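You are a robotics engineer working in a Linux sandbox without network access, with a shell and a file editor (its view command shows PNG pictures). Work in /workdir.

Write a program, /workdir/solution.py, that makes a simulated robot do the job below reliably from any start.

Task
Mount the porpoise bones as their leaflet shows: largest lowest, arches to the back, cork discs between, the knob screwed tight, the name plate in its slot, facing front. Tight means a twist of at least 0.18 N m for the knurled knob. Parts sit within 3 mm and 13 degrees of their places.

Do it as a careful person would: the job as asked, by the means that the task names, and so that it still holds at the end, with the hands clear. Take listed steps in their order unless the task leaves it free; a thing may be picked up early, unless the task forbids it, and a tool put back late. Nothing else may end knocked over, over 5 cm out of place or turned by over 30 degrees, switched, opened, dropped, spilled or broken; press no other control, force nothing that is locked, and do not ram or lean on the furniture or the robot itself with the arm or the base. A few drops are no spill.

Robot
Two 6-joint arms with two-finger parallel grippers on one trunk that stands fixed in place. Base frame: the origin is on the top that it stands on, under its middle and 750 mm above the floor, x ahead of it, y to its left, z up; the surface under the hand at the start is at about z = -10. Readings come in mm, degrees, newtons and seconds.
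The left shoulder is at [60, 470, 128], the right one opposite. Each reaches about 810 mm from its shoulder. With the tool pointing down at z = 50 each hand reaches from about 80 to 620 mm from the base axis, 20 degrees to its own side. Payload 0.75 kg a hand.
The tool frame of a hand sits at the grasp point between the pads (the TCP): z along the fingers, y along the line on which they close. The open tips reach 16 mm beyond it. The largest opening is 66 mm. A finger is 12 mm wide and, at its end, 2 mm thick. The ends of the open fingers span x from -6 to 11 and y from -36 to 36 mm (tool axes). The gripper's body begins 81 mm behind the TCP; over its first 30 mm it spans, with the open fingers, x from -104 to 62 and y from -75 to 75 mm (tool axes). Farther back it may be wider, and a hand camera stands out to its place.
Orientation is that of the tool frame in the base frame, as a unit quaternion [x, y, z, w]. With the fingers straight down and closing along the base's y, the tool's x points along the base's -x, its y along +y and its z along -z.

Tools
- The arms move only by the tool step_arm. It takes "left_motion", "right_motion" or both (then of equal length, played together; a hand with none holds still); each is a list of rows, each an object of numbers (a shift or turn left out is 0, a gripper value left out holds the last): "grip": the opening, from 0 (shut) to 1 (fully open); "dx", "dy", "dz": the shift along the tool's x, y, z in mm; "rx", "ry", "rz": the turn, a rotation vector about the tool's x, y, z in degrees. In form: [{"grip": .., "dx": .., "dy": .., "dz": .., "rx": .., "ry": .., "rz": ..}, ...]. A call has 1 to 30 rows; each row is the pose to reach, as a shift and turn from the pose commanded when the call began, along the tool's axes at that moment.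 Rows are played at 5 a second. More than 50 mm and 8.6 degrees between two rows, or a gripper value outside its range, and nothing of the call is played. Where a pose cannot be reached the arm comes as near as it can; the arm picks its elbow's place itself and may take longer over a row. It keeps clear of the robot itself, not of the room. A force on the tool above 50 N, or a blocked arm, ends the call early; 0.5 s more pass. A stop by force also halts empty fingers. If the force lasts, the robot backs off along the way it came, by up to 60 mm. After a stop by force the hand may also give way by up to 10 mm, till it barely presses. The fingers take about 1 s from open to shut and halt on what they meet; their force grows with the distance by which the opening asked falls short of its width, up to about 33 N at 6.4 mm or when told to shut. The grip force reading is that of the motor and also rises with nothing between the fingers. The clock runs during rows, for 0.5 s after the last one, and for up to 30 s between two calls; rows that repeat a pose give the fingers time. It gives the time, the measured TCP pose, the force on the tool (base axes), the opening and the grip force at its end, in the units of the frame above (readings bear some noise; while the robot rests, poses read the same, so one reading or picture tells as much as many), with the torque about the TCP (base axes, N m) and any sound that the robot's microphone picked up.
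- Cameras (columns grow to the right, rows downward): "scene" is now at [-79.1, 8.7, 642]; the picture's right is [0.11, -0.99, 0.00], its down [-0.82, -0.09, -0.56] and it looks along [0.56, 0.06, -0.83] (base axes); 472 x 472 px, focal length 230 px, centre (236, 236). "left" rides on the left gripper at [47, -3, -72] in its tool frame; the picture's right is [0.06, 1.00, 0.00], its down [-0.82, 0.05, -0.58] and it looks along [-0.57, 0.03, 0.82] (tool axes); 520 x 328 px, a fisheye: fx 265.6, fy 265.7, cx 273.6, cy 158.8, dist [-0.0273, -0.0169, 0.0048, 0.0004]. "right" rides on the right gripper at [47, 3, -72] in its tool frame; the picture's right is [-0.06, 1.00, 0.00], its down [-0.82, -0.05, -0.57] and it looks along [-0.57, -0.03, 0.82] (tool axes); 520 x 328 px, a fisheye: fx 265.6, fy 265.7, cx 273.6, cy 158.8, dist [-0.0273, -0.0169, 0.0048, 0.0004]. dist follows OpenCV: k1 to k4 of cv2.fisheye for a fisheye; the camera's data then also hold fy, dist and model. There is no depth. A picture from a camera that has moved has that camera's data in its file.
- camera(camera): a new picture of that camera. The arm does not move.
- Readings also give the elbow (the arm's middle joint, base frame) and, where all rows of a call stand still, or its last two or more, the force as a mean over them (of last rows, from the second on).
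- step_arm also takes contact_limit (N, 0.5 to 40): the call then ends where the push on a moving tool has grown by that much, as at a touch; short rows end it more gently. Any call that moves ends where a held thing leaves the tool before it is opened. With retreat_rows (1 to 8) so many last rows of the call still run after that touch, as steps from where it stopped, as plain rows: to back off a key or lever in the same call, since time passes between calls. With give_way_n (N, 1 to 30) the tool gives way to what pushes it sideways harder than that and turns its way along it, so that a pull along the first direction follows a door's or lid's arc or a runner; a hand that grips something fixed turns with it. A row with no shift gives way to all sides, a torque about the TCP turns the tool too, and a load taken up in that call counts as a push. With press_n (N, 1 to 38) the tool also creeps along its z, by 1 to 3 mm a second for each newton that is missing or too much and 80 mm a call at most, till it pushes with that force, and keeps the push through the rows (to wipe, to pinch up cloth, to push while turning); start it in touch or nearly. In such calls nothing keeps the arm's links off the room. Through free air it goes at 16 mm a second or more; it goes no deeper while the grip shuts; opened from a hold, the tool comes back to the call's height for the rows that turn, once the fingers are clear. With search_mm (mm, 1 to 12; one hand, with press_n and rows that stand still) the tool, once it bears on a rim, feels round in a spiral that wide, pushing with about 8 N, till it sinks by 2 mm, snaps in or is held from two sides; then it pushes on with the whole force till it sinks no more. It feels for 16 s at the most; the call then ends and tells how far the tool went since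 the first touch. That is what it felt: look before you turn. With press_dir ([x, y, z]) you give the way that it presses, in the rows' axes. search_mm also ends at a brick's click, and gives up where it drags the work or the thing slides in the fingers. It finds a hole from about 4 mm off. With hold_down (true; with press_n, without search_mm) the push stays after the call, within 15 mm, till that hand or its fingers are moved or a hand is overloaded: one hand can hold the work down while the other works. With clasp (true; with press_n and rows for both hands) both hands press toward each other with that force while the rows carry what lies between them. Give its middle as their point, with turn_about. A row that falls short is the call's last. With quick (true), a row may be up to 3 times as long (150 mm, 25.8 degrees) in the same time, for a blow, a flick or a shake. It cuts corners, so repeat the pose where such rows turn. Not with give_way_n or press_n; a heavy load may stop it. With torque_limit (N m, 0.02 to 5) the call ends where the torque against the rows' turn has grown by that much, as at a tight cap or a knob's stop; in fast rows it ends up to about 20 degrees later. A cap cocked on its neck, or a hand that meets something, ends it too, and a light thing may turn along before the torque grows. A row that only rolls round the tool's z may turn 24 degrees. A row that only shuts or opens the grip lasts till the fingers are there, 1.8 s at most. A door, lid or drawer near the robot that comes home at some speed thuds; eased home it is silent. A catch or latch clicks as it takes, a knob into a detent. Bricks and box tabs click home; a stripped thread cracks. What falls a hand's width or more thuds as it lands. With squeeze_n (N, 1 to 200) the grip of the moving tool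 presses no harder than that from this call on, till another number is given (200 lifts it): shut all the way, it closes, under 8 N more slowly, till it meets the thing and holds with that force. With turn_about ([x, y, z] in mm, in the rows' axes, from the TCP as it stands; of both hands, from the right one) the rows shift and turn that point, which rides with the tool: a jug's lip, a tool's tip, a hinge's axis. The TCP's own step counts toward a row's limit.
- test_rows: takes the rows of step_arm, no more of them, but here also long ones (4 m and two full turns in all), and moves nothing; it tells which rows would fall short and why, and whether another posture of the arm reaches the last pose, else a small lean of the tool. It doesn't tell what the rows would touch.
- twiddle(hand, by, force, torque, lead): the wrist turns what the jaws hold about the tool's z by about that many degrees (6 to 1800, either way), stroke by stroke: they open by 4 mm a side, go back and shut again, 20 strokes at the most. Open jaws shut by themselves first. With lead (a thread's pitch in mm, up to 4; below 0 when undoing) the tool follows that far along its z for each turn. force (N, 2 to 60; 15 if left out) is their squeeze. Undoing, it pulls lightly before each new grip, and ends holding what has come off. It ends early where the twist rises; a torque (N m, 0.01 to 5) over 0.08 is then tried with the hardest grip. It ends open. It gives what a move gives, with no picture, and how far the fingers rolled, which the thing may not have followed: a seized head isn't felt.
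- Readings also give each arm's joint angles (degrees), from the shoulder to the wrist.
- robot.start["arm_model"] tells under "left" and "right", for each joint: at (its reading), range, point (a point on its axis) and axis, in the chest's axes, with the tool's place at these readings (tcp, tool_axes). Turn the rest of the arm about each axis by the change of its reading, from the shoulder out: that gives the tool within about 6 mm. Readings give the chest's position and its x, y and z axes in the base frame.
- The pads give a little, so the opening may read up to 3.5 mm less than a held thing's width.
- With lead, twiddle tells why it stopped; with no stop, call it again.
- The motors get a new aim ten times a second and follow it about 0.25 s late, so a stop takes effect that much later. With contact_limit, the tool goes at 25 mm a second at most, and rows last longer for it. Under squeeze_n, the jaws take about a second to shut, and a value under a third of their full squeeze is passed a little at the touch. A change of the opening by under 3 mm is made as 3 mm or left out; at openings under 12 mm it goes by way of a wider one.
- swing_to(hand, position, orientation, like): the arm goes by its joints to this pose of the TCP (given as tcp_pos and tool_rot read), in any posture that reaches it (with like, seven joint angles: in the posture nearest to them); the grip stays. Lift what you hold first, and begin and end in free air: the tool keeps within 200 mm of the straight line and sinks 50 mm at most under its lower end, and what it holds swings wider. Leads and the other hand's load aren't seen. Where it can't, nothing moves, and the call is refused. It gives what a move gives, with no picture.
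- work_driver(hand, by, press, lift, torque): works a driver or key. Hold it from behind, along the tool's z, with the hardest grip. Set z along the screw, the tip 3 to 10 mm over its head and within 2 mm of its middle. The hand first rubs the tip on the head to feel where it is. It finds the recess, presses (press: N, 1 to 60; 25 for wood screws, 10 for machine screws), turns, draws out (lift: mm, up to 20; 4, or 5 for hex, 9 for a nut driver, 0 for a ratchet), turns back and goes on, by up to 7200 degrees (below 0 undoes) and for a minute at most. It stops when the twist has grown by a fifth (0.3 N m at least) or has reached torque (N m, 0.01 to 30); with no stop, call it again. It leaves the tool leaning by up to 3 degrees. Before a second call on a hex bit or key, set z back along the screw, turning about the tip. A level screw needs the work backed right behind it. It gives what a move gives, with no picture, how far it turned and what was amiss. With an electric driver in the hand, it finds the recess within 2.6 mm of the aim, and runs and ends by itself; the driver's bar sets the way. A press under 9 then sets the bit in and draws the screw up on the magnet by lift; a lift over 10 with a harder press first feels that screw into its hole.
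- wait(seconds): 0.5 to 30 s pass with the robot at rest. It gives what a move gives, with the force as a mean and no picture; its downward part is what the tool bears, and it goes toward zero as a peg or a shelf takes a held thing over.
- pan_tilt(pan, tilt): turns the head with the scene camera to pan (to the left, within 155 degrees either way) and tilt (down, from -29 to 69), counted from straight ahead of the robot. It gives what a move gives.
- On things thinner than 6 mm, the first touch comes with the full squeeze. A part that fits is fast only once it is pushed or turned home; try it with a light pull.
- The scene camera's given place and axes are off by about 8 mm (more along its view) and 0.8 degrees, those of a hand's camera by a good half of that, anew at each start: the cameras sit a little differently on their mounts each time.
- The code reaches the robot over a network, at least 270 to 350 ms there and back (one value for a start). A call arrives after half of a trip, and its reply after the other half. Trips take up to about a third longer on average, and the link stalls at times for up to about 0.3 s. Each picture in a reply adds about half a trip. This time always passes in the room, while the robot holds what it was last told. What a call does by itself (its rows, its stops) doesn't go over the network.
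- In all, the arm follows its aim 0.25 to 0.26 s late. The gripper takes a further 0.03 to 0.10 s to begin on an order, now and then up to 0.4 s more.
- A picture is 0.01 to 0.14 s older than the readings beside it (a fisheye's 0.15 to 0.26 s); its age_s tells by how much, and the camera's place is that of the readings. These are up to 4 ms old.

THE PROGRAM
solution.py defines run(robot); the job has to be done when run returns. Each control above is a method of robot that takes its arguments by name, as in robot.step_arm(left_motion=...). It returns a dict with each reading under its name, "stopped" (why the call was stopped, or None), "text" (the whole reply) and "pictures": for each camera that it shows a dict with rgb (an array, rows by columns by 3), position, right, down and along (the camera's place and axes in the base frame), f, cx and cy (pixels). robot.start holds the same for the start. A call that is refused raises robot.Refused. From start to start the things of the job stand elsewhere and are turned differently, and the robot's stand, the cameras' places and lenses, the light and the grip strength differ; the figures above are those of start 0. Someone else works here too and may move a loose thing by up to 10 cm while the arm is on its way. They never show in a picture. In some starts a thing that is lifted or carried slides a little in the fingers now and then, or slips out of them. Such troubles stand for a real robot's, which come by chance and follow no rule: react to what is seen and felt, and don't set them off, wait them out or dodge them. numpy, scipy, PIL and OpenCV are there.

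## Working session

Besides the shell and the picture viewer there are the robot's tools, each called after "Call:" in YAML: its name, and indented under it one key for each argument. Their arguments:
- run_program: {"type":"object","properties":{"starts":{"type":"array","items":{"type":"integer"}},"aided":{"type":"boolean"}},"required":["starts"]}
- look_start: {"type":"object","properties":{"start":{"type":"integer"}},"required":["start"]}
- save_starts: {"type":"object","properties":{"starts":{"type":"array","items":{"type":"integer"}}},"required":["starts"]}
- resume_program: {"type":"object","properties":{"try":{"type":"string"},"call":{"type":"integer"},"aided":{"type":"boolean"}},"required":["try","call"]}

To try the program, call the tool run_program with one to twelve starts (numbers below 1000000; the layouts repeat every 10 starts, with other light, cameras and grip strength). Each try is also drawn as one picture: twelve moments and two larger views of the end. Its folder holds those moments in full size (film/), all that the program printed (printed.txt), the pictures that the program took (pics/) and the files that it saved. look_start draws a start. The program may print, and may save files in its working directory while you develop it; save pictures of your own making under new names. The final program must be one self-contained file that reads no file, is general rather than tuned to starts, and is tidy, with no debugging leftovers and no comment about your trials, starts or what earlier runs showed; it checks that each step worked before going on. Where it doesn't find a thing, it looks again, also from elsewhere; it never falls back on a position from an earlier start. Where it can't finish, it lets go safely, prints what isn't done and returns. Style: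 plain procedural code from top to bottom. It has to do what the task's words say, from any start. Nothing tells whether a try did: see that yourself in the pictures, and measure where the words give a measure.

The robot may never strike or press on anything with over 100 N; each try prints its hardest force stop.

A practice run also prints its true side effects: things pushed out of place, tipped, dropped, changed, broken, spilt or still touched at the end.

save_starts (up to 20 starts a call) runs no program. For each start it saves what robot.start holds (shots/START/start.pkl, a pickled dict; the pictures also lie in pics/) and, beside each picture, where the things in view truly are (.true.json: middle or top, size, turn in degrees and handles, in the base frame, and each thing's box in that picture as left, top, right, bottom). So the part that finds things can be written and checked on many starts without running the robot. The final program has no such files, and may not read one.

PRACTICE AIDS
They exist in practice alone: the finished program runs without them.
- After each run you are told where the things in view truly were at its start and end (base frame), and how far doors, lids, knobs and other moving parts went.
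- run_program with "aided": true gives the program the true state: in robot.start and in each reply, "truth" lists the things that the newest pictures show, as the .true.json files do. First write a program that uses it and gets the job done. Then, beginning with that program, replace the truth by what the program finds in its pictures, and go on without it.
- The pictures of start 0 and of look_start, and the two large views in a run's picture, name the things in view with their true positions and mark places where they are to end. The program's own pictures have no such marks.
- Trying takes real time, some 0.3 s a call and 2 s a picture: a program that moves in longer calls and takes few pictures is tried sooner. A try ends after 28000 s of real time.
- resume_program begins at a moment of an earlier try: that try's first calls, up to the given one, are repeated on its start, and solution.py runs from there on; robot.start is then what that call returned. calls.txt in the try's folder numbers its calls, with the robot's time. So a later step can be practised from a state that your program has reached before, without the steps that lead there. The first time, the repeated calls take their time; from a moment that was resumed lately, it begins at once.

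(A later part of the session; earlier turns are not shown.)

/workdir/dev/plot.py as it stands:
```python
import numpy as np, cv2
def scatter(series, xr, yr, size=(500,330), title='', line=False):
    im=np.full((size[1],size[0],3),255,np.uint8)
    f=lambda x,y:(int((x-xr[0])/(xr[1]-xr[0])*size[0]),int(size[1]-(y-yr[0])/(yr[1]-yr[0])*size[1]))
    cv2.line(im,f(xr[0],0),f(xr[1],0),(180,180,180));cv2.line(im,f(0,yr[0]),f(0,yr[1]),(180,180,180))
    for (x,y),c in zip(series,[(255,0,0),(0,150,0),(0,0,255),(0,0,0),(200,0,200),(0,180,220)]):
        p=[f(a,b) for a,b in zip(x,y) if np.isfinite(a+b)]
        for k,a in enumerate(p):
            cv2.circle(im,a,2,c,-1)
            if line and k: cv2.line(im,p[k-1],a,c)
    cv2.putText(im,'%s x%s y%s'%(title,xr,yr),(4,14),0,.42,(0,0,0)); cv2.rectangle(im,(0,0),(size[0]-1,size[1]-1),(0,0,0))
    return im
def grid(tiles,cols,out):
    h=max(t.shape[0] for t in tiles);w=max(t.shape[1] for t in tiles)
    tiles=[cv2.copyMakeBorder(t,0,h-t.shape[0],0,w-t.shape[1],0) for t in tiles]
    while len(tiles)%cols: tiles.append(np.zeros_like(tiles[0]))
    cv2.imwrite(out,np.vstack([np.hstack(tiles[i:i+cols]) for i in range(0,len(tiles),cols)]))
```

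```bash
cd /workdir && wc -l dev/parts/* && cat dev/b.sh && cat dev/harness.py && cat dev/parts/00_head.py dev/parts/05_debug.py
```

```text
   32 dev/parts/00_head.py
   27 dev/parts/05_debug.py
   69 dev/parts/10_geom.py
   89 dev/parts/20_kin.py
   82 dev/parts/30_clear.py
  195 dev/parts/40_move.py
   61 dev/parts/50_see.py
  116 dev/parts/55_fit.py
  103 dev/parts/57_shapes.py
   54 dev/parts/60_calib.py
  169 dev/parts/65_things.py
  234 dev/parts/67_find.py
  232 dev/parts/70_pick.py
  139 dev/parts/75_knob.py
   93 dev/parts/80_plate.py
 1695 total
#!/bin/sh
# build the practice program: parts, optional experiment, harness
cd /workdir && cat dev/parts/*.py $1 dev/harness.py > solution.py && python -c "import ast;ast.parse(open('solution.py').read())"

class Counted:
    def __init__(self, robot):
        self.robot, self.start, self.Refused = robot, robot.start, robot.Refused
        LOG["replies"] = []
    def __getattr__(self, name):
        def call(**kw):
            LOG["calls"] = LOG.get("calls", 0) + 1
            reply = getattr(self.robot, name)(**kw)
            LOG["replies"].append((LOG["calls"], name, {k: v for k, v in reply.items() if k != "pictures"}))
            return reply
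        return call

inner_run = run
def run(robot):
    import traceback
    try:
        inner_run(Counted(robot))
    except Exception:
        print(traceback.format_exc()[-700:]); debug(traceback.format_exc())
    def pack(v, ext, *a):
        v.pop("smooth", None); v.pop("clear", None)
        if v["rgb"].ndim == 3: v["rgb"] = cv2.imencode(ext, v["rgb"], list(a))[1].ravel()
    for v in LOG.get("survey", []): pack(v, ".png")
    for e in LOG["events"] + [dict(views=v) for _, v in LOG.get("searches", [])]:
        for v in e["views"]: pack(v, ".jpg", cv2.IMWRITE_JPEG_QUALITY, 93, cv2.IMWRITE_JPEG_SAMPLING_FACTOR, cv2.IMWRITE_JPEG_SAMPLING_FACTOR_444)
    LOG["arms"] = {h: {k: v for k, v in arms[h].items() if k != "held"} for h in HANDS}
    open("log.txt", "w").write("\n".join(LOG["lines"]) + "\n")
    pickle.dump(LOG, open("log.pkl", "wb"))
"""Mount the porpoise tail: six bones with cork discs between them, the knob, the name plate.

Lengths are in mm, angles in degrees, poses are 4 x 4 matrices in the base frame.
"""
import math

import cv2
import numpy as np
from scipy import ndimage
from scipy.spatial import cKDTree
from scipy.spatial.transform import Rotation

HANDS = ("left", "right")
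SIDE = {"left": 1, "right": -1}
JOINTS = [0, 1, 3, 4, 5, 6]
UP = np.array([0.0, 0.0, 1.0])
FULL_OPENING = 66.0
STIFFNESS = np.array([32, 225, 220, 55, 70, 10])   # of the joints, in N m per radian

# The stand at scale 1, from the middle of its wooden block's top face.
ROD_TIP, COLLAR_TOP, SLOT_X, SLOT_TOP, BOARD_TOP = 176.8, 9.0, -50.4, 8.2, -22.0
RAIL_TOP = 9.0   # the rail that the discs lie on, over the board

FINAL_TWIST = 0.32   # N m read at the wrist: the 0.18 asked for, the joints' friction and a margin

arms = {}    # per hand: joint model, calibration, last command and last readings
world = {}   # the robot and what is known of the things on the board


class Trouble(Exception):
    """A step did not work out; the message tells why."""

import pickle  # DEBUG
np.set_printoptions(precision=1, suppress=True, linewidth=200)  # DEBUG
LOG = {"events": [], "lines": []}  # DEBUG
def debug(*words, views=None, placed=None, thing=None):  # DEBUG
    text = " ".join(f"{w:.2f}" if isinstance(w, float) else str(w) for w in words)  # DEBUG
    LOG["lines"].append(f"[{LOG.get('calls', 0)}] " + text)  # DEBUG
    if views is not None:  # DEBUG
        LOG["events"].append(dict(line=len(LOG["lines"]) - 1, views=views, placed=placed, shape=thing["shape"].__name__, sizes=thing["sizes"].copy(),  # DEBUG
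                                  stand=(world["stand"]["pose"].copy(), world["stand"]["sizes"].copy()) if "stand" in world else None))  # DEBUG

def checkpoint(tag):  # DEBUG
    w = {k: v for k, v in world.items() if k not in ("robot", "views")}  # DEBUG
    for t in w["things"]:  # DEBUG
        if "shape" in t: t["shape"] = t["shape"].__name__  # DEBUG
    pickle.dump((arms, w), open(f"state{LOG.get('calls', 0)}.pkl", "wb"))  # DEBUG
    for t in w["things"]:  # DEBUG
        if "shape" in t: t["shape"] = globals()[t["shape"]]  # DEBUG
    debug("checkpoint", tag)  # DEBUG
def restore(robot, path):  # DEBUG
    a, w = pickle.load(open(path, "rb"))  # DEBUG
    arms.update(a); world.update(w); world["robot"] = robot  # DEBUG
    LOG["calls"] = int(path.split("state")[-1][:-4])  # DEBUG
    for t in w["things"]:  # DEBUG
        if "shape" in t: t["shape"] = globals()[t["shape"]]  # DEBUG
def truly(*words):  # DEBUG
    r = ([r[2] for r in LOG.get("replies", []) if "truth" in r[2]] or [{}])[-1]  # DEBUG
    return " ".join("%s(%d,%d,%d y%d t%d)" % (w[:5], *t["centre"][:2], t["foot_top_z"][0], t["yaw"], t["tilt"]) for w in words for t in r.get("truth", []) if w in t["name"])  # DEBUG
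```

```bash
cd /workdir && cat dev/parts/67_find.py && cat dev/t19.py
```

```text
# ---------------------------------------------------------------- finding the things

CELL = 1.5                                                           # mm per pixel of a bird's-eye map
MAP_X, MAP_Y = np.arange(30, 640, CELL), np.arange(-500, 500, CELL)


def surface_points(views, matches):
    """Where the matched rays meet, for those that meet well and have neighbours."""
    cameras = np.array([camera_of(view) for view in views])[matches[:, :2].astype(int)]
    a, b = (np.einsum("nij,nj->ni", cameras[:, k, :3, :3], matches[:, 2 + 3 * k:5 + 3 * k]) for k in (0, 1))
    base, normal = cameras[:, 1, :3, 3] - cameras[:, 0, :3, 3], np.cross(a, b)
    sine = np.linalg.norm(normal, axis=1) + 1e-9
    reach = (np.cross(base, b) * normal).sum(1) / sine ** 2
    good = (sine > 0.2) & (reach > 100) & (np.abs((base * normal).sum(1)) / sine < 0.004 * reach)
    points = (cameras[:, 0, :3, 3] + reach[:, None] * a)[good]
    points = points[(points[:, 0] > 100) & (points[:, 0] < 800) & (np.abs(points[:, 1]) < 450) & (points[:, 2] > -50)]
    return points[cKDTree(points).query(points, 3)[0][:, 2] < 12]


def leaflet_points(points):
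    """Points all over the leaflet's face: the largest steep plane that rises from the board."""
    points, rng, best = points[points[:, 2] > world["floor"] + 40], np.random.default_rng(0), []
    for _ in range(300 if len(points) > 20 else 0):
        a, b, c = points[rng.choice(len(points), 3, replace=False)]
        normal = unit(np.cross(b - a, c - a) + 1e-9)
        near = points[np.abs((points - a) @ normal) < 4]
        if abs(normal[2]) < 0.6 and len(near) > len(best):
            best = near
    if len(best) < 20:
        return points
    middle = best.mean(0)
    normal = np.linalg.svd(best - middle, full_matrices=False)[2][2]
    across = unit(np.cross(UP, normal))
    slope = np.cross(normal, across) / np.cross(normal, across)[2]
    first, last = np.percentile((best - middle) @ across, [0.5, 99.5])
    spots = grid(np.arange(first - 45, last + 55, 12), np.arange(world["floor"], best[:, 2].max() + 25, 12), [0])
    return middle + spots[:, :1] * across + (spots[:, 1:2] - middle[2]) * slope


def birds_eye(views, height):
    """The level plane at that height as most of the steep pictures show it."""
    points, layers = grid(MAP_X, MAP_Y, [height]).astype(np.float32).reshape(len(MAP_X), -1, 3), []
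    count = np.zeros(points.shape[:2], int)
    for view in views:
        camera = camera_of(view)
        sight = points - camera[:3, 3].astype(np.float32)
        uv = pixels(view, sight @ camera[:3, :3].astype(np.float32))
        shown = (sample(clear_part(view), uv, cv2.INTER_NEAREST) > 0) & (
            np.hypot(sight[..., 0], sight[..., 1]) < -1.1 * sight[..., 2])
        layers.append(np.where(shown[..., None], sample(view["rgb"], uv), 255).astype(np.uint8))
        count += shown
    return np.take_along_axis(np.sort(layers, 0), (np.maximum(count - 1, 0) // 2)[None, ..., None], 0)[0]


def edge_map(maps, level, contrast, direction):
    """How plainly the bird's-eye map at a level shows an edge of that contrast and direction."""
    if level not in maps:
        maps[level] = cv2.GaussianBlur(birds_eye(maps["views"], level).astype(np.float32), (0, 0), 0.9)
    if (level, contrast, direction) not in maps:
        slope = np.stack(np.gradient(maps[level] @ np.float32(contrast)), -1)
        size = np.linalg.norm(slope, axis=-1) + 1e-6
        agree = np.maximum(slope @ np.float32(flat(direction)[:2]) / size, 0) ** 3
        maps[level, contrast, direction] = np.pad(100 * agree * size / (size + 3), 80).astype(np.uint8)
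    return maps[level, contrast, direction]


def likely_places(maps, shape, sizes, top, yaws, count):
    """The scores and poses at which the shape, with its origin at the height top, suits the maps best."""
    edges = shape(np.array(sizes), UP * 2000 + [1, 1, 0])
    edges = edges[(edges[:, 9] > 0) & (np.abs(edges[:, 5] - edges[:, 2]) < 0.5) & (edges[:, 2] < 20)]
    levels = np.round((top + edges[:, 2]) / 5) * 5
    best = np.zeros((len(MAP_X), len(MAP_Y)), np.uint16)
    best_yaw = np.zeros(best.shape)
    for yaw in yaws:
        a, b = (apply(pose(turn=UP * yaw), edges[:, k:k + 3]) for k in (0, 3))
        left = unit(np.cross(UP, b - a))
        cells = np.round(((a + b) / 2 - left * edges[:, 10:]) / CELL).astype(int) + 80
        score = np.zeros_like(best)
        for (i, j, _), level, edge, normal in zip(cells, levels, edges, left):
            shown = edge_map(maps, level, tuple(edge[6:9]), round(heading(normal) / 30) % 12 * 30)
            score += shown[i:i + len(MAP_X), j:j + len(MAP_Y)]
        best_yaw[score > best], best = yaw, np.maximum(best, score)
    peaks = np.argwhere(best == ndimage.maximum_filter(best, 15))
    peaks = peaks[np.argsort(-best[tuple(peaks.T)])[:count]]
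    return [(best[i, j] / len(edges), pose((MAP_X[i], MAP_Y[j], top), UP * best_yaw[i, j]))
            for i, j in peaks]


def views_on(views, point, count=14):
    """The nearest pictures that show the point from above."""
    ranked = []
    for view in views:
        camera = camera_of(view)
        uv = pixels(view, apply(inv(camera), point + ring(15, 0, 6)))
        sight = camera[:3, 3] - point
        if sample(clear_part(view), uv[None], cv2.INTER_NEAREST).all() and unit(sight)[2] > 0.5:
            ranked.append((np.linalg.norm(sight), view))
    return [view for _, view in sorted(ranked, key=lambda pair: pair[0])[:count]]


def find_stand(maps, scales, tops, hidden):
    """The stand's pose and scale, or None if the maps do not show it."""
    guesses = [(score, placed, scale) for scale in scales for top in tops
               for score, placed in likely_places(maps, stand_edges, [scale, 0], top, range(-40, 41, 4), 2)]
    fits = [fit(stand_edges, placed, np.array([scale, hidden]), [2.5, 2.5, 4, 0, 0, 2, 0.03 * (len(scales) > 1)],
                views_on(maps["views"], placed[:3, 3], 20))
            for _, placed, scale in sorted(guesses, key=lambda guess: -guess[0])[:3]]
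    placed, sizes, share = max(fits, key=lambda found: found[2])
    debug("find stand", placed[:3, 3], sizes[0], share)
    return (placed, sizes[0]) if share > 0.45 else None


def find_part(part, maps):
    """Find an upright part on the bird's-eye maps, in a place that nothing else takes; False if none shows."""
    kind, shape, sizes = part["kind"], part["shape"], part["sizes"]
    taken = [other["pose"][:3, 3] for other in world["things"]
             if "shape" in other and other is not part and other["pose"] is not None]
    yaws = {"bone": range(0, 360, 8), "plate": range(-90, 90, 5)}.get(kind, [0])
    rests = (0, RAIL_TOP * sizes[0]) if kind == "disc" else (-1.5,)
    guesses = [(score, guess) for rest in rests
               for score, guess in likely_places(maps, shape, sizes, world["floor"] + rest + part["height"], yaws, 20)
               if np.linalg.norm((taken - guess[:3, 3])[:, :2], axis=1).min() > 18
               and np.abs((inv(on_rod(0)) @ guess)[:2, 3]).max() > 70 * sizes[0]]
    best, part["pose"] = 0.55, None
    for score, guess in sorted(guesses, key=lambda guess: -guess[0])[:6]:
        views, spread = views_on(maps["views"], guess[:3, 3]), looseness(part, 2.5, 6 * (kind == "bone"), 5)
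        placed, _, share = fit(shape, guess, sizes, spread, views)
        if kind == "bone":
            placed, (_, rank), share = fit(shape, placed, sizes, spread + [0, 0.6], views)
            share *= abs(rank - sizes[1]) < 0.45
        if share > best:
            best, part["pose"] = share, placed
        if best > 0.7:
            break
    debug("find", part["name"], best, *([] if part["pose"] is None else [part["pose"][:3, 3], heading(part["pose"][:3, 0]), tilt_of(part["pose"])]))
    return part["pose"] is not None


# Where the left hand takes its pictures of the whole board: x, y, z, heading toward the middle, pitch.
OUTLOOKS = [(150, 330, 270, 0, -10), (280, 330, 260, 10, -10), (400, 350, 285, 80, 0), (300, 200, 275, 20, 0),
            (230, 90, 275, 0, 0), (140, 140, 275, 20, -5), (180, 160, 280, 100, 10), (220, 120, 290, 70, 35),
            (280, 80, 300, 45, 35), (210, 40, 290, 10, 15), (200, 280, 280, 45, 20), (200, 250, 230, 60, 50),
            (160, 230, 220, -20, 25), (160, 260, 130, 10, 30), (190, 280, 130, 45, 35), (280, 300, 130, 80, 30),
            (250, 280, 130, 120, 0), (250, 280, 130, 50, 0), (250, 280, 130, -20, 0), (160, 260, 200, 0, -15)]


def sweep_board(turn):
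    """Pictures of the whole board by both hands, with their headings changed by turn."""
    views = []
    for hand in HANDS:
        make_way(hand)
        set_opening(hand, FULL_OPENING)
        for x, y, z, yaw, pitch in OUTLOOKS:
            goal = tool_at((x, SIDE[hand] * y, z), -SIDE[hand] * (yaw + turn), pitch)
            if is_free(hand, goal, FULL_OPENING, 15, obstacles()):
                travel(hand, goal)
                views.append(look(hand))
    return views


def search(part, place):
    """Look for a lost part: first round the place where it was last seen, then all over the board."""
    hand, views = HANDS[int(place[1] < on_rod(0)[1, 3])], []
    make_way(hand)
    set_opening(hand, FULL_OPENING)
    place = np.append(place[:2], world["floor"])
    yaw = natural(hand, place)
    for ahead, aside, turn in ((0, 0, 0), (-50, 50, -40), (50, 50, -25), (70, 0, 0), (50, -50, 25), (-50, -50, 40), (-80, 0, 0)):
        views += peek(hand, place + ahead * flat(yaw) + aside * flat(yaw + 90),
                      [(yaw + turn, pitch, far) for far in (130, 170, 220, 260) for pitch in (-10, 0, 10, 20)])
    for turn in (None, 0, 20):
        if turn is not None:
            views = sweep_board(turn)
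        LOG.setdefault("searches", []).append((part["name"], views))  # DEBUG
        if views and find_part(part, {"views": views}):
            return
    raise Trouble(f"the {part['name']} was not found")


def search_stand():
    """Look for the stand all over the board."""
    stand = world["stand"]
    for turn in (0, 20):
        views = sweep_board(turn)
        found = find_stand({"views": views}, stand["sizes"][:1], [stand["pose"][2, 3]], stand["sizes"][1])
        if found:
            move_stand(found[0])
            return study_stand(views)
    raise Trouble("the stand was not found")


def note_rests(discs, plate):
    """Note the rail under the discs and the plate's holder, to keep clear of them."""
    scale = plate["sizes"][0]
    row = np.array([disc["pose"][:3, 3] for disc in discs if disc["pose"] is not None and on_rail(disc)])
    if len(row) > 1:
        along = np.linalg.svd(row - row.mean(0))[2][0]
        reach = (row - row.mean(0)) @ along
        new_thing("rail", pose(row.mean(0), UP * heading(along)),
                  grid(np.arange(reach.min() - 28, reach.max() + 30, 4), scale * np.array([-5.5, 5.5]), [-4.8 * scale]))
    if plate["pose"] is not None:
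        new_thing("holder", plate["pose"], scale * grid([-8, 8], np.arange(-41, 42, 4), [-19]))


def survey():
    """Calibrate the arms and find all things. Returns the parts in the order of their mounting."""
    for hand in HANDS:
        follow(hand, [arms[hand]["q"] + [0, -6, 0, 0, 0, 0], posture(hand, home(hand))], 32)
        rest_here(hand)
    views, found = [], None
    for turn in (0, 20, -20):
        fresh = sweep_board(turn)
        views += fresh
        LOG["survey"] = views  # DEBUG
        matches, maps = matched_rays(views), {"views": fresh}
        calibrate(views, matches)
        found = find_stand(maps, (0.92, 0.98, 1.04, 1.10, 1.16), (10, 20, 30), 0)
        if found:
            break
    else:
        raise Trouble("the stand was not found")
    placed, scale = found
    world["stand"], world["floor"] = new_stand(placed, scale), placed[2, 3] + BOARD_TOP * scale
    new_thing("leaflet", pose(), leaflet_points(surface_points(views, matches)))
    bones = [new_bone(None, scale, rank) for rank in range(6)]
    discs = [new_disc(None, scale, number) for number in range(1, 6)]
    knob, plate = new_knob(None, scale), new_plate(None, scale)
    for part in bones + [knob] + discs + [plate]:
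        find_part(part, maps)
    note_rests(discs, plate)
    study_stand(fresh)
    return bones[:1] + [part for pair in zip(discs, bones[1:]) for part in pair] + [knob, plate]
from lib import *
def build(run):
    V=load_survey(run); maps={'views':V}; LOG['lines'].clear(); f='dev/world_%s.pkl'%run
    if os.path.exists(f): placed,s,Lp,F=pickle.load(open(f,'rb'))
    else: (placed,s),F=find_stand(maps,(0.92,0.98,1.04,1.10,1.16),(10,20,30),0),None
    world["stand"], world["floor"] = new_stand(placed, s), placed[2, 3] + BOARD_TOP * s
    if F is None: Lp=leaflet_points(surface_points(V,matched_rays(V)))
    new_thing('leaflet',pose(),Lp)
    bones=[new_bone(None,s,k) for k in range(6)]; discs=[new_disc(None,s,k+1) for k in range(5)]; knob,plate=new_knob(None,s),new_plate(None,s)
    for p in bones+[knob]+discs+[plate]:
        if F is None: find_part(p,maps)
        else: p['pose']=F[p['name']]
    if F is None: print([l[4:] for l in LOG['lines'] if 'plate' in l or 'knob' in l])
    pickle.dump((placed,s,Lp,{t['name']:t['pose'] for t in world['things']}),open(f,'wb'))
    note_rests(discs,plate)
    return bones[:1]+[p for pair in zip(discs,bones[1:]) for p in pair]+[knob,plate]
if __name__=='__main__':
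  for run in [SETS[int(a)] for a in sys.argv[1:]]:
    order=build(run); out=[]; t0=time.time()
    take=lambda *a:None
    def set_down(h,P): p['pose']=P
    for p in order[:11]:
        c,h,g,t=threading_plan(p); w=''
        if c>15 and restage(p,c): w='R%.0f>'%c; c,h,g,t=threading_plan(p)
        out.append('%s%s%.0f'%(w,(h or '-')[0],c))
        world['stand']['sizes'][1]+=p['height']; p['pose']=on_rod(world['stand']['sizes'][1]); world['mounted'].append(p)
    knob,plate=order[11:]
    for f,p in((knob_plan,knob),(plate_plan,plate)):
        try: f(p)
        except Trouble as e: pass
        out.append(LOG['lines'][-1][9:].replace('np.float64','')); knob['pose']=on_rod(tip_height()+7)
    print(run,' '.join(out),round(time.time()-t0))
```

```bash
cd /workdir && sed -i 's/peaks = peaks\[np.argsort(-best\[tuple(peaks.T)\])\[:count\]\]/peaks = peaks[np.argsort(best[tuple(peaks.T)])[::-1][:count]]/' dev/parts/67_find.py && rm -f dev/world_*.pkl && cat dev/lib.py && (cd /workdir && (timeout 560 python dev/t19.py 0 1 2 3 4 > /tmp/a.txt 2>&1 & timeout 560 python dev/t19.py 5 6 7 8 9 > /tmp/b.txt 2>&1; wait); cat /tmp/a.txt /tmp/b.txt)
```

```text
import glob,pickle,json,sys,time,os
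_src=''.join(open(f).read() for f in sorted(glob.glob('/workdir/dev/parts/*.py')))
open('/workdir/dev/_all.py','w').write(_src)
exec(compile(_src,'/workdir/dev/_all.py','exec'))
np.set_printoptions(precision=2,suppress=True,linewidth=200)
from plot import scatter, grid as tiles
class Fake: pass
def truth(st):
    return json.load(open('/workdir/shots/%d/pics/000_scene.true.json'%st))['things']
def load_log(f):
    D=pickle.load(open(f,'rb')); r=Fake(); r.start=D['start']; begin(r)
    V=[]
    for e in D['log']:
        note(e['reply']); r.camera=lambda camera,e=e:{'pictures':{camera:e['pic']}}
        v=look(e['hand']); v['tag']=e.get('tag'); V.append(v)
    return V
SPREAD=np.tile([1.5]*3+[2.5]*3+[5]*3+[.7]*3,2)
def full_calib(V):
    M=matched_rays(V)
    return calibrate(V,M,np.zeros(24),SPREAD,np.zeros(24),(25,15,10,7,5,3,2,1.4,1,.7,.5,.5,.5))
def load2(f, recal=True):
    D=pickle.load(open(f,'rb')); r=Fake(); r.start=D['start']; begin(r); V=D['views']
    x=D['x']
    if recal:
        if os.path.exists(f+'.x.npy'): x=np.load(f+'.x.npy')
        else:
            setx(x); W=[v for v in V if v['tag']=='survey']+[v for v in V if v['tag'] not in('survey','opening')][::3]
            x=calibrate(W,matched_rays(W),np.zeros(24),SPREAD,x,(2,1,.7,.5,.5,.5))[0]; np.save(f+'.x.npy',x); print((x-D['x']).reshape(2,12))
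    setx(x)
    return V,D['truth']
def setx(x):
    for hand,v in zip(HANDS,x.reshape(2,12)):
        arm=arms[hand]; arm['offset'],arm['mount']=v[:6].copy(),pose(v[6:9])@arm['told mount']@pose(turn=v[9:])
def proj(v,P): return pixels(v,apply(inv(camera_of(v)),P))
def zoom(v,centre,size,scale,pts=(),gamma=.8,cam=None):
    """upright crop round a world point; pts = list of (world points, bgr)"""
    cam=camera_of(v) if cam is None else cam
    pr=lambda P: pixels(v,apply(inv(cam),P))
    c=pr(centre); w,h=size
    A=np.array([[-scale,0,w/2+scale*c[0]],[0,-scale,h/2+scale*c[1]]])
    im=cv2.warpAffine((255*(v['rgb'][...,::-1]/255)**gamma).astype(np.uint8),A,(w,h),flags=cv2.INTER_CUBIC)
    for P,col in pts:
        for p in (pr(P) if np.shape(P)[-1]==3 else np.array(P)).reshape(-1,2)@A[:,:2].T+A[:,2]:
            if np.isfinite(p).all() and abs(p).max()<5000: cv2.circle(im,(int(p[0]*4),int(p[1]*4)),4,col,-1,cv2.LINE_AA,2)
    return im
def top_of(t): return np.array(t['centre'][:2]+[t['foot_top_z'][1]],float)
def ortho(v,origin,ex,ey,size,k,tick=5,gamma=.8,raw=False):
    w,h=size
    X,Y=np.meshgrid((np.arange(w)-w/2)/k,(h/2-np.arange(h))/k)
    P=origin+X[...,None]*ex+Y[...,None]*ey
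    im=sample(v['rgb'],proj(v,P),cv2.INTER_CUBIC)[...,::-1]
    if raw: return im
    return ticks((255*(im/255)**gamma).astype(np.uint8),k,tick)
def ticks(im,k,tick):
    im=np.ascontiguousarray(im); h,w=im.shape[:2]
    for i in range(-40,41):
        for j in range(-40,41):
            x,y=int(round(w/2+i*tick*k)),int(round(h/2-j*tick*k))
            if 0<=x<w and 0<=y<h: cv2.circle(im,(x,y),1,(0,0,255) if i==0 or j==0 else (255,80,0),-1)
    return im
NAMES=['largest','second largest','third largest','third smallest','second smallest','smallest']
def bone_truth(T,k):
    t=[t for t in T if t['name']==NAMES[k]+' vertebra'][0]
    s=t['size'][0]/(120-14*k); R=(20-1.5*k)*s
    c=top_of(t)-flat(t['yaw']+90)*(t['size'][1]/2-R)
    return t,pose(c,(0,0,t['yaw']+90)),s
def views_of(V,t): return [v for v in V if v['tag']==t['name']+str(t['centre'])]
def overlay(shape,P,sz,v,size=(390,300),scale=2,cam=None,centre=None):
    cam=camera_of(v) if cam is None else cam
    e,m,l,ln=edge_places(shape,P,sz,v,cam)
    ok=(e[:,9]>0)&(sample(clear_part(v),m[None],cv2.INTER_NEAREST)[0]>0)
    return zoom(v,apply(P,(0,0,-5) if centre is None else centre),size,scale,[(m[ok],(0,0,255))],cam=cam)
def load3(d):
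    L=pickle.load(open(d+'/log.pkl','rb'))
    for v in L.get('survey',[])+[v for e in L.get('events',[]) for v in e['views']]:
        if v['rgb'].ndim==1: v['rgb']=cv2.imdecode(v['rgb'],1)
    if 'arms' in L:
        arms.update(L['arms']); arms['left']['held']=arms['right']['held']=None
        world.update({"things": [], "mounted": [], "floor": 0.0, "fixed points": robot_points()}); return L
    r=Fake(); r.start=L['start']; begin(r)
    for h in HANDS: arms[h]['offset'],arms[h]['mount']=L['calib'][h]
    return L
def masked(v):
    w=dict(v); m=clear_part(v); e=cv2.morphologyEx(m,cv2.MORPH_GRADIENT,np.ones((2,2),np.uint8))>0
    w['rgb']=v['rgb'].copy(); w['rgb'][e]=(0,200,255); return w
def show(L,lines,out='v/m1.png',cols=4,size=(390,300),scale=1.7,last=True,stand=False):
    T=[]
    for e in L['events']:
        if e['line']+1 in lines:
            for v in (e['views'][-1:] if last else e['views'][-4:]):
                cam=camera_of(v); pts=[]
                for shape,P,sz,col in [(globals()[e['shape']],e['placed'],e['sizes'],(0,0,255))]+([(stand_edges,*e['stand'],(255,0,0))] if stand and e['stand'] else []):
                    ed,m,l,ln=edge_places(shape,P,sz,v,cam); pts.append((m[ed[:,9]>0],col))
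                im=zoom(masked(v),apply(e['placed'],(0,0,-8)),size,scale,pts)
                cv2.putText(im,'%d %s'%(e['line']+1,L['lines'][e['line']][:30]),(3,14),0,.45,(255,255,0),1); T.append(im)
    tiles(T,cols,out)
SETS=['017_start10','009_start1','017_start12','017_start3','017_start14','017_start25','017_start6','017_start7','017_start18','009_start29','009_start2','009_start8']
def load_survey(run):
    if run.startswith('009'):
        V=load_log('runs/%s/log.pkl'%run); f='runs/%s/x.npy'%run
        if not os.path.exists(f): np.save(f,full_calib(V)[0])
        setx(np.load(f)); return V
    return load3('runs/'+run)['survey']
def all_truth(l):
    A={}
    for st in range(l%10,30,10):
        for cam in('scene','left','right'):
            for t in json.load(open('/workdir/shots/%d/pics/000_%s.true.json'%(st,cam)))['things']: A[t['name'],round(t['centre'][1]/24) if 'disc' in t['name'] else 0]=t
    return list(A.values())
['find knob 0.98 [ 192.04 -163.53   15.85] 0.00 0.00', 'find name plate 0.59 [179.79 207.16  23.79] 2.49 0.00']
017_start10 r3 l1 l2 l1 l2 r1 r1 r1 r1 r0 l1 knob ((4.290258906184288), 'left') (20, 90) plate ((6.097447174128289), 'right') (40, 22, 8.048199724315573) 4
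['find knob 0.98 [ 117.56 -246.53   22.45] 0.00 0.00', 'find name plate 0.65 [136.6  138.72  31.05] -3.94 0.00']
009_start1 r4 l0 r2 l0 l2 l1 r2 r1 l0 r1 l2 knob ((0.0019254403203661083), 'right') (0, 90) plate ((10.395360405822704), 'right') (35, 22, 7.043210389257282) 4
['find knob 0.96 [ 244.39 -224.08   20.29] 0.00 0.00', 'find name plate 0.58 [256.43 137.26  26.91] 2.39 0.00']
Traceback (most recent call last):
  File "/workdir/dev/_all.py", line 355, in play
    reply = note(world["robot"].step_arm(**{hand + "_motion": rows}, **options))
                 ^^^^^^^^^^^^^^^^^^^^^^^
AttributeError: 'Fake' object has no attribute 'step_arm'

During handling of the above exception, another exception occurred:

Traceback (most recent call last):
  File "/workdir/dev/t19.py", line 24, in <module>
    if c>15 and restage(p,c): w='R%.0f>'%c; c,h,g,t=threading_plan(p)
                ~~~~~~~^^^^^
  File "/workdir/dev/_all.py", line 1390, in restage
    take(hand, part, grasp)
    ~~~~^^^^^^^^^^^^^^^^^^^
  File "/workdir/dev/_all.py", line 1306, in take
    make_way(hand)
    ~~~~~~~~^^^^^^
  File "/workdir/dev/_all.py", line 493, in make_way
    travel(other, home(other))
    ~~~~~~^^^^^^^^^^^^^^^^^^^^
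  File "/workdir/dev/_all.py", line 479, in travel
    follow(hand, best_way + [end], step)
    ~~~~~~^^^^^^^^^^^^^^^^^^^^^^^^^^^^^^
  File "/workdir/dev/_all.py", line 393, in follow
    play(hand, spaced(hand, [arm["aim"], *(path[1:] + lead)], 42)[1:], **options)
    ~~~~^^^^^^^^^^^^^^^^^^^^^^^^^^^^^^^^^^^^^^^^^^^^^^^^^^^^^^^^^^^^^^^^^^^^^^^^^
  File "/workdir/dev/_all.py", line 356, in play
    except world["robot"].Refused as refusal:
           ^^^^^^^^^^^^^^^^^^^^^^
AttributeError: 'Fake' object has no attribute 'Refused'
['find knob 0.95 [ 148.55 -250.56   17.59] 0.00 0.00', 'find name plate 0.55']
Traceback (most recent call last):
  File "/workdir/dev/t19.py", line 29, in <module>
    try: f(p)
         ~^^^
  File "/workdir/dev/_all.py", line 1621, in plate_plan
    cost = taking_cost(hand, plate, grasp, points) + strain(hand, tools[0]) + max(0, 9 - free) ** 2
           ~~~~~~~~~~~^^^^^^^^^^^^^^^^^^^^^^^^^^^^
  File "/workdir/dev/_all.py", line 1255, in taking_cost
    tool = part["pose"] @ grasp
           ~~~~~~~~~~~~~^~~~~~~
ValueError: matmul: Input operand 0 does not have enough dimensions (has 0, gufunc core with signature (n?,k),(k,m?)->(n?,m?) requires 1)
```

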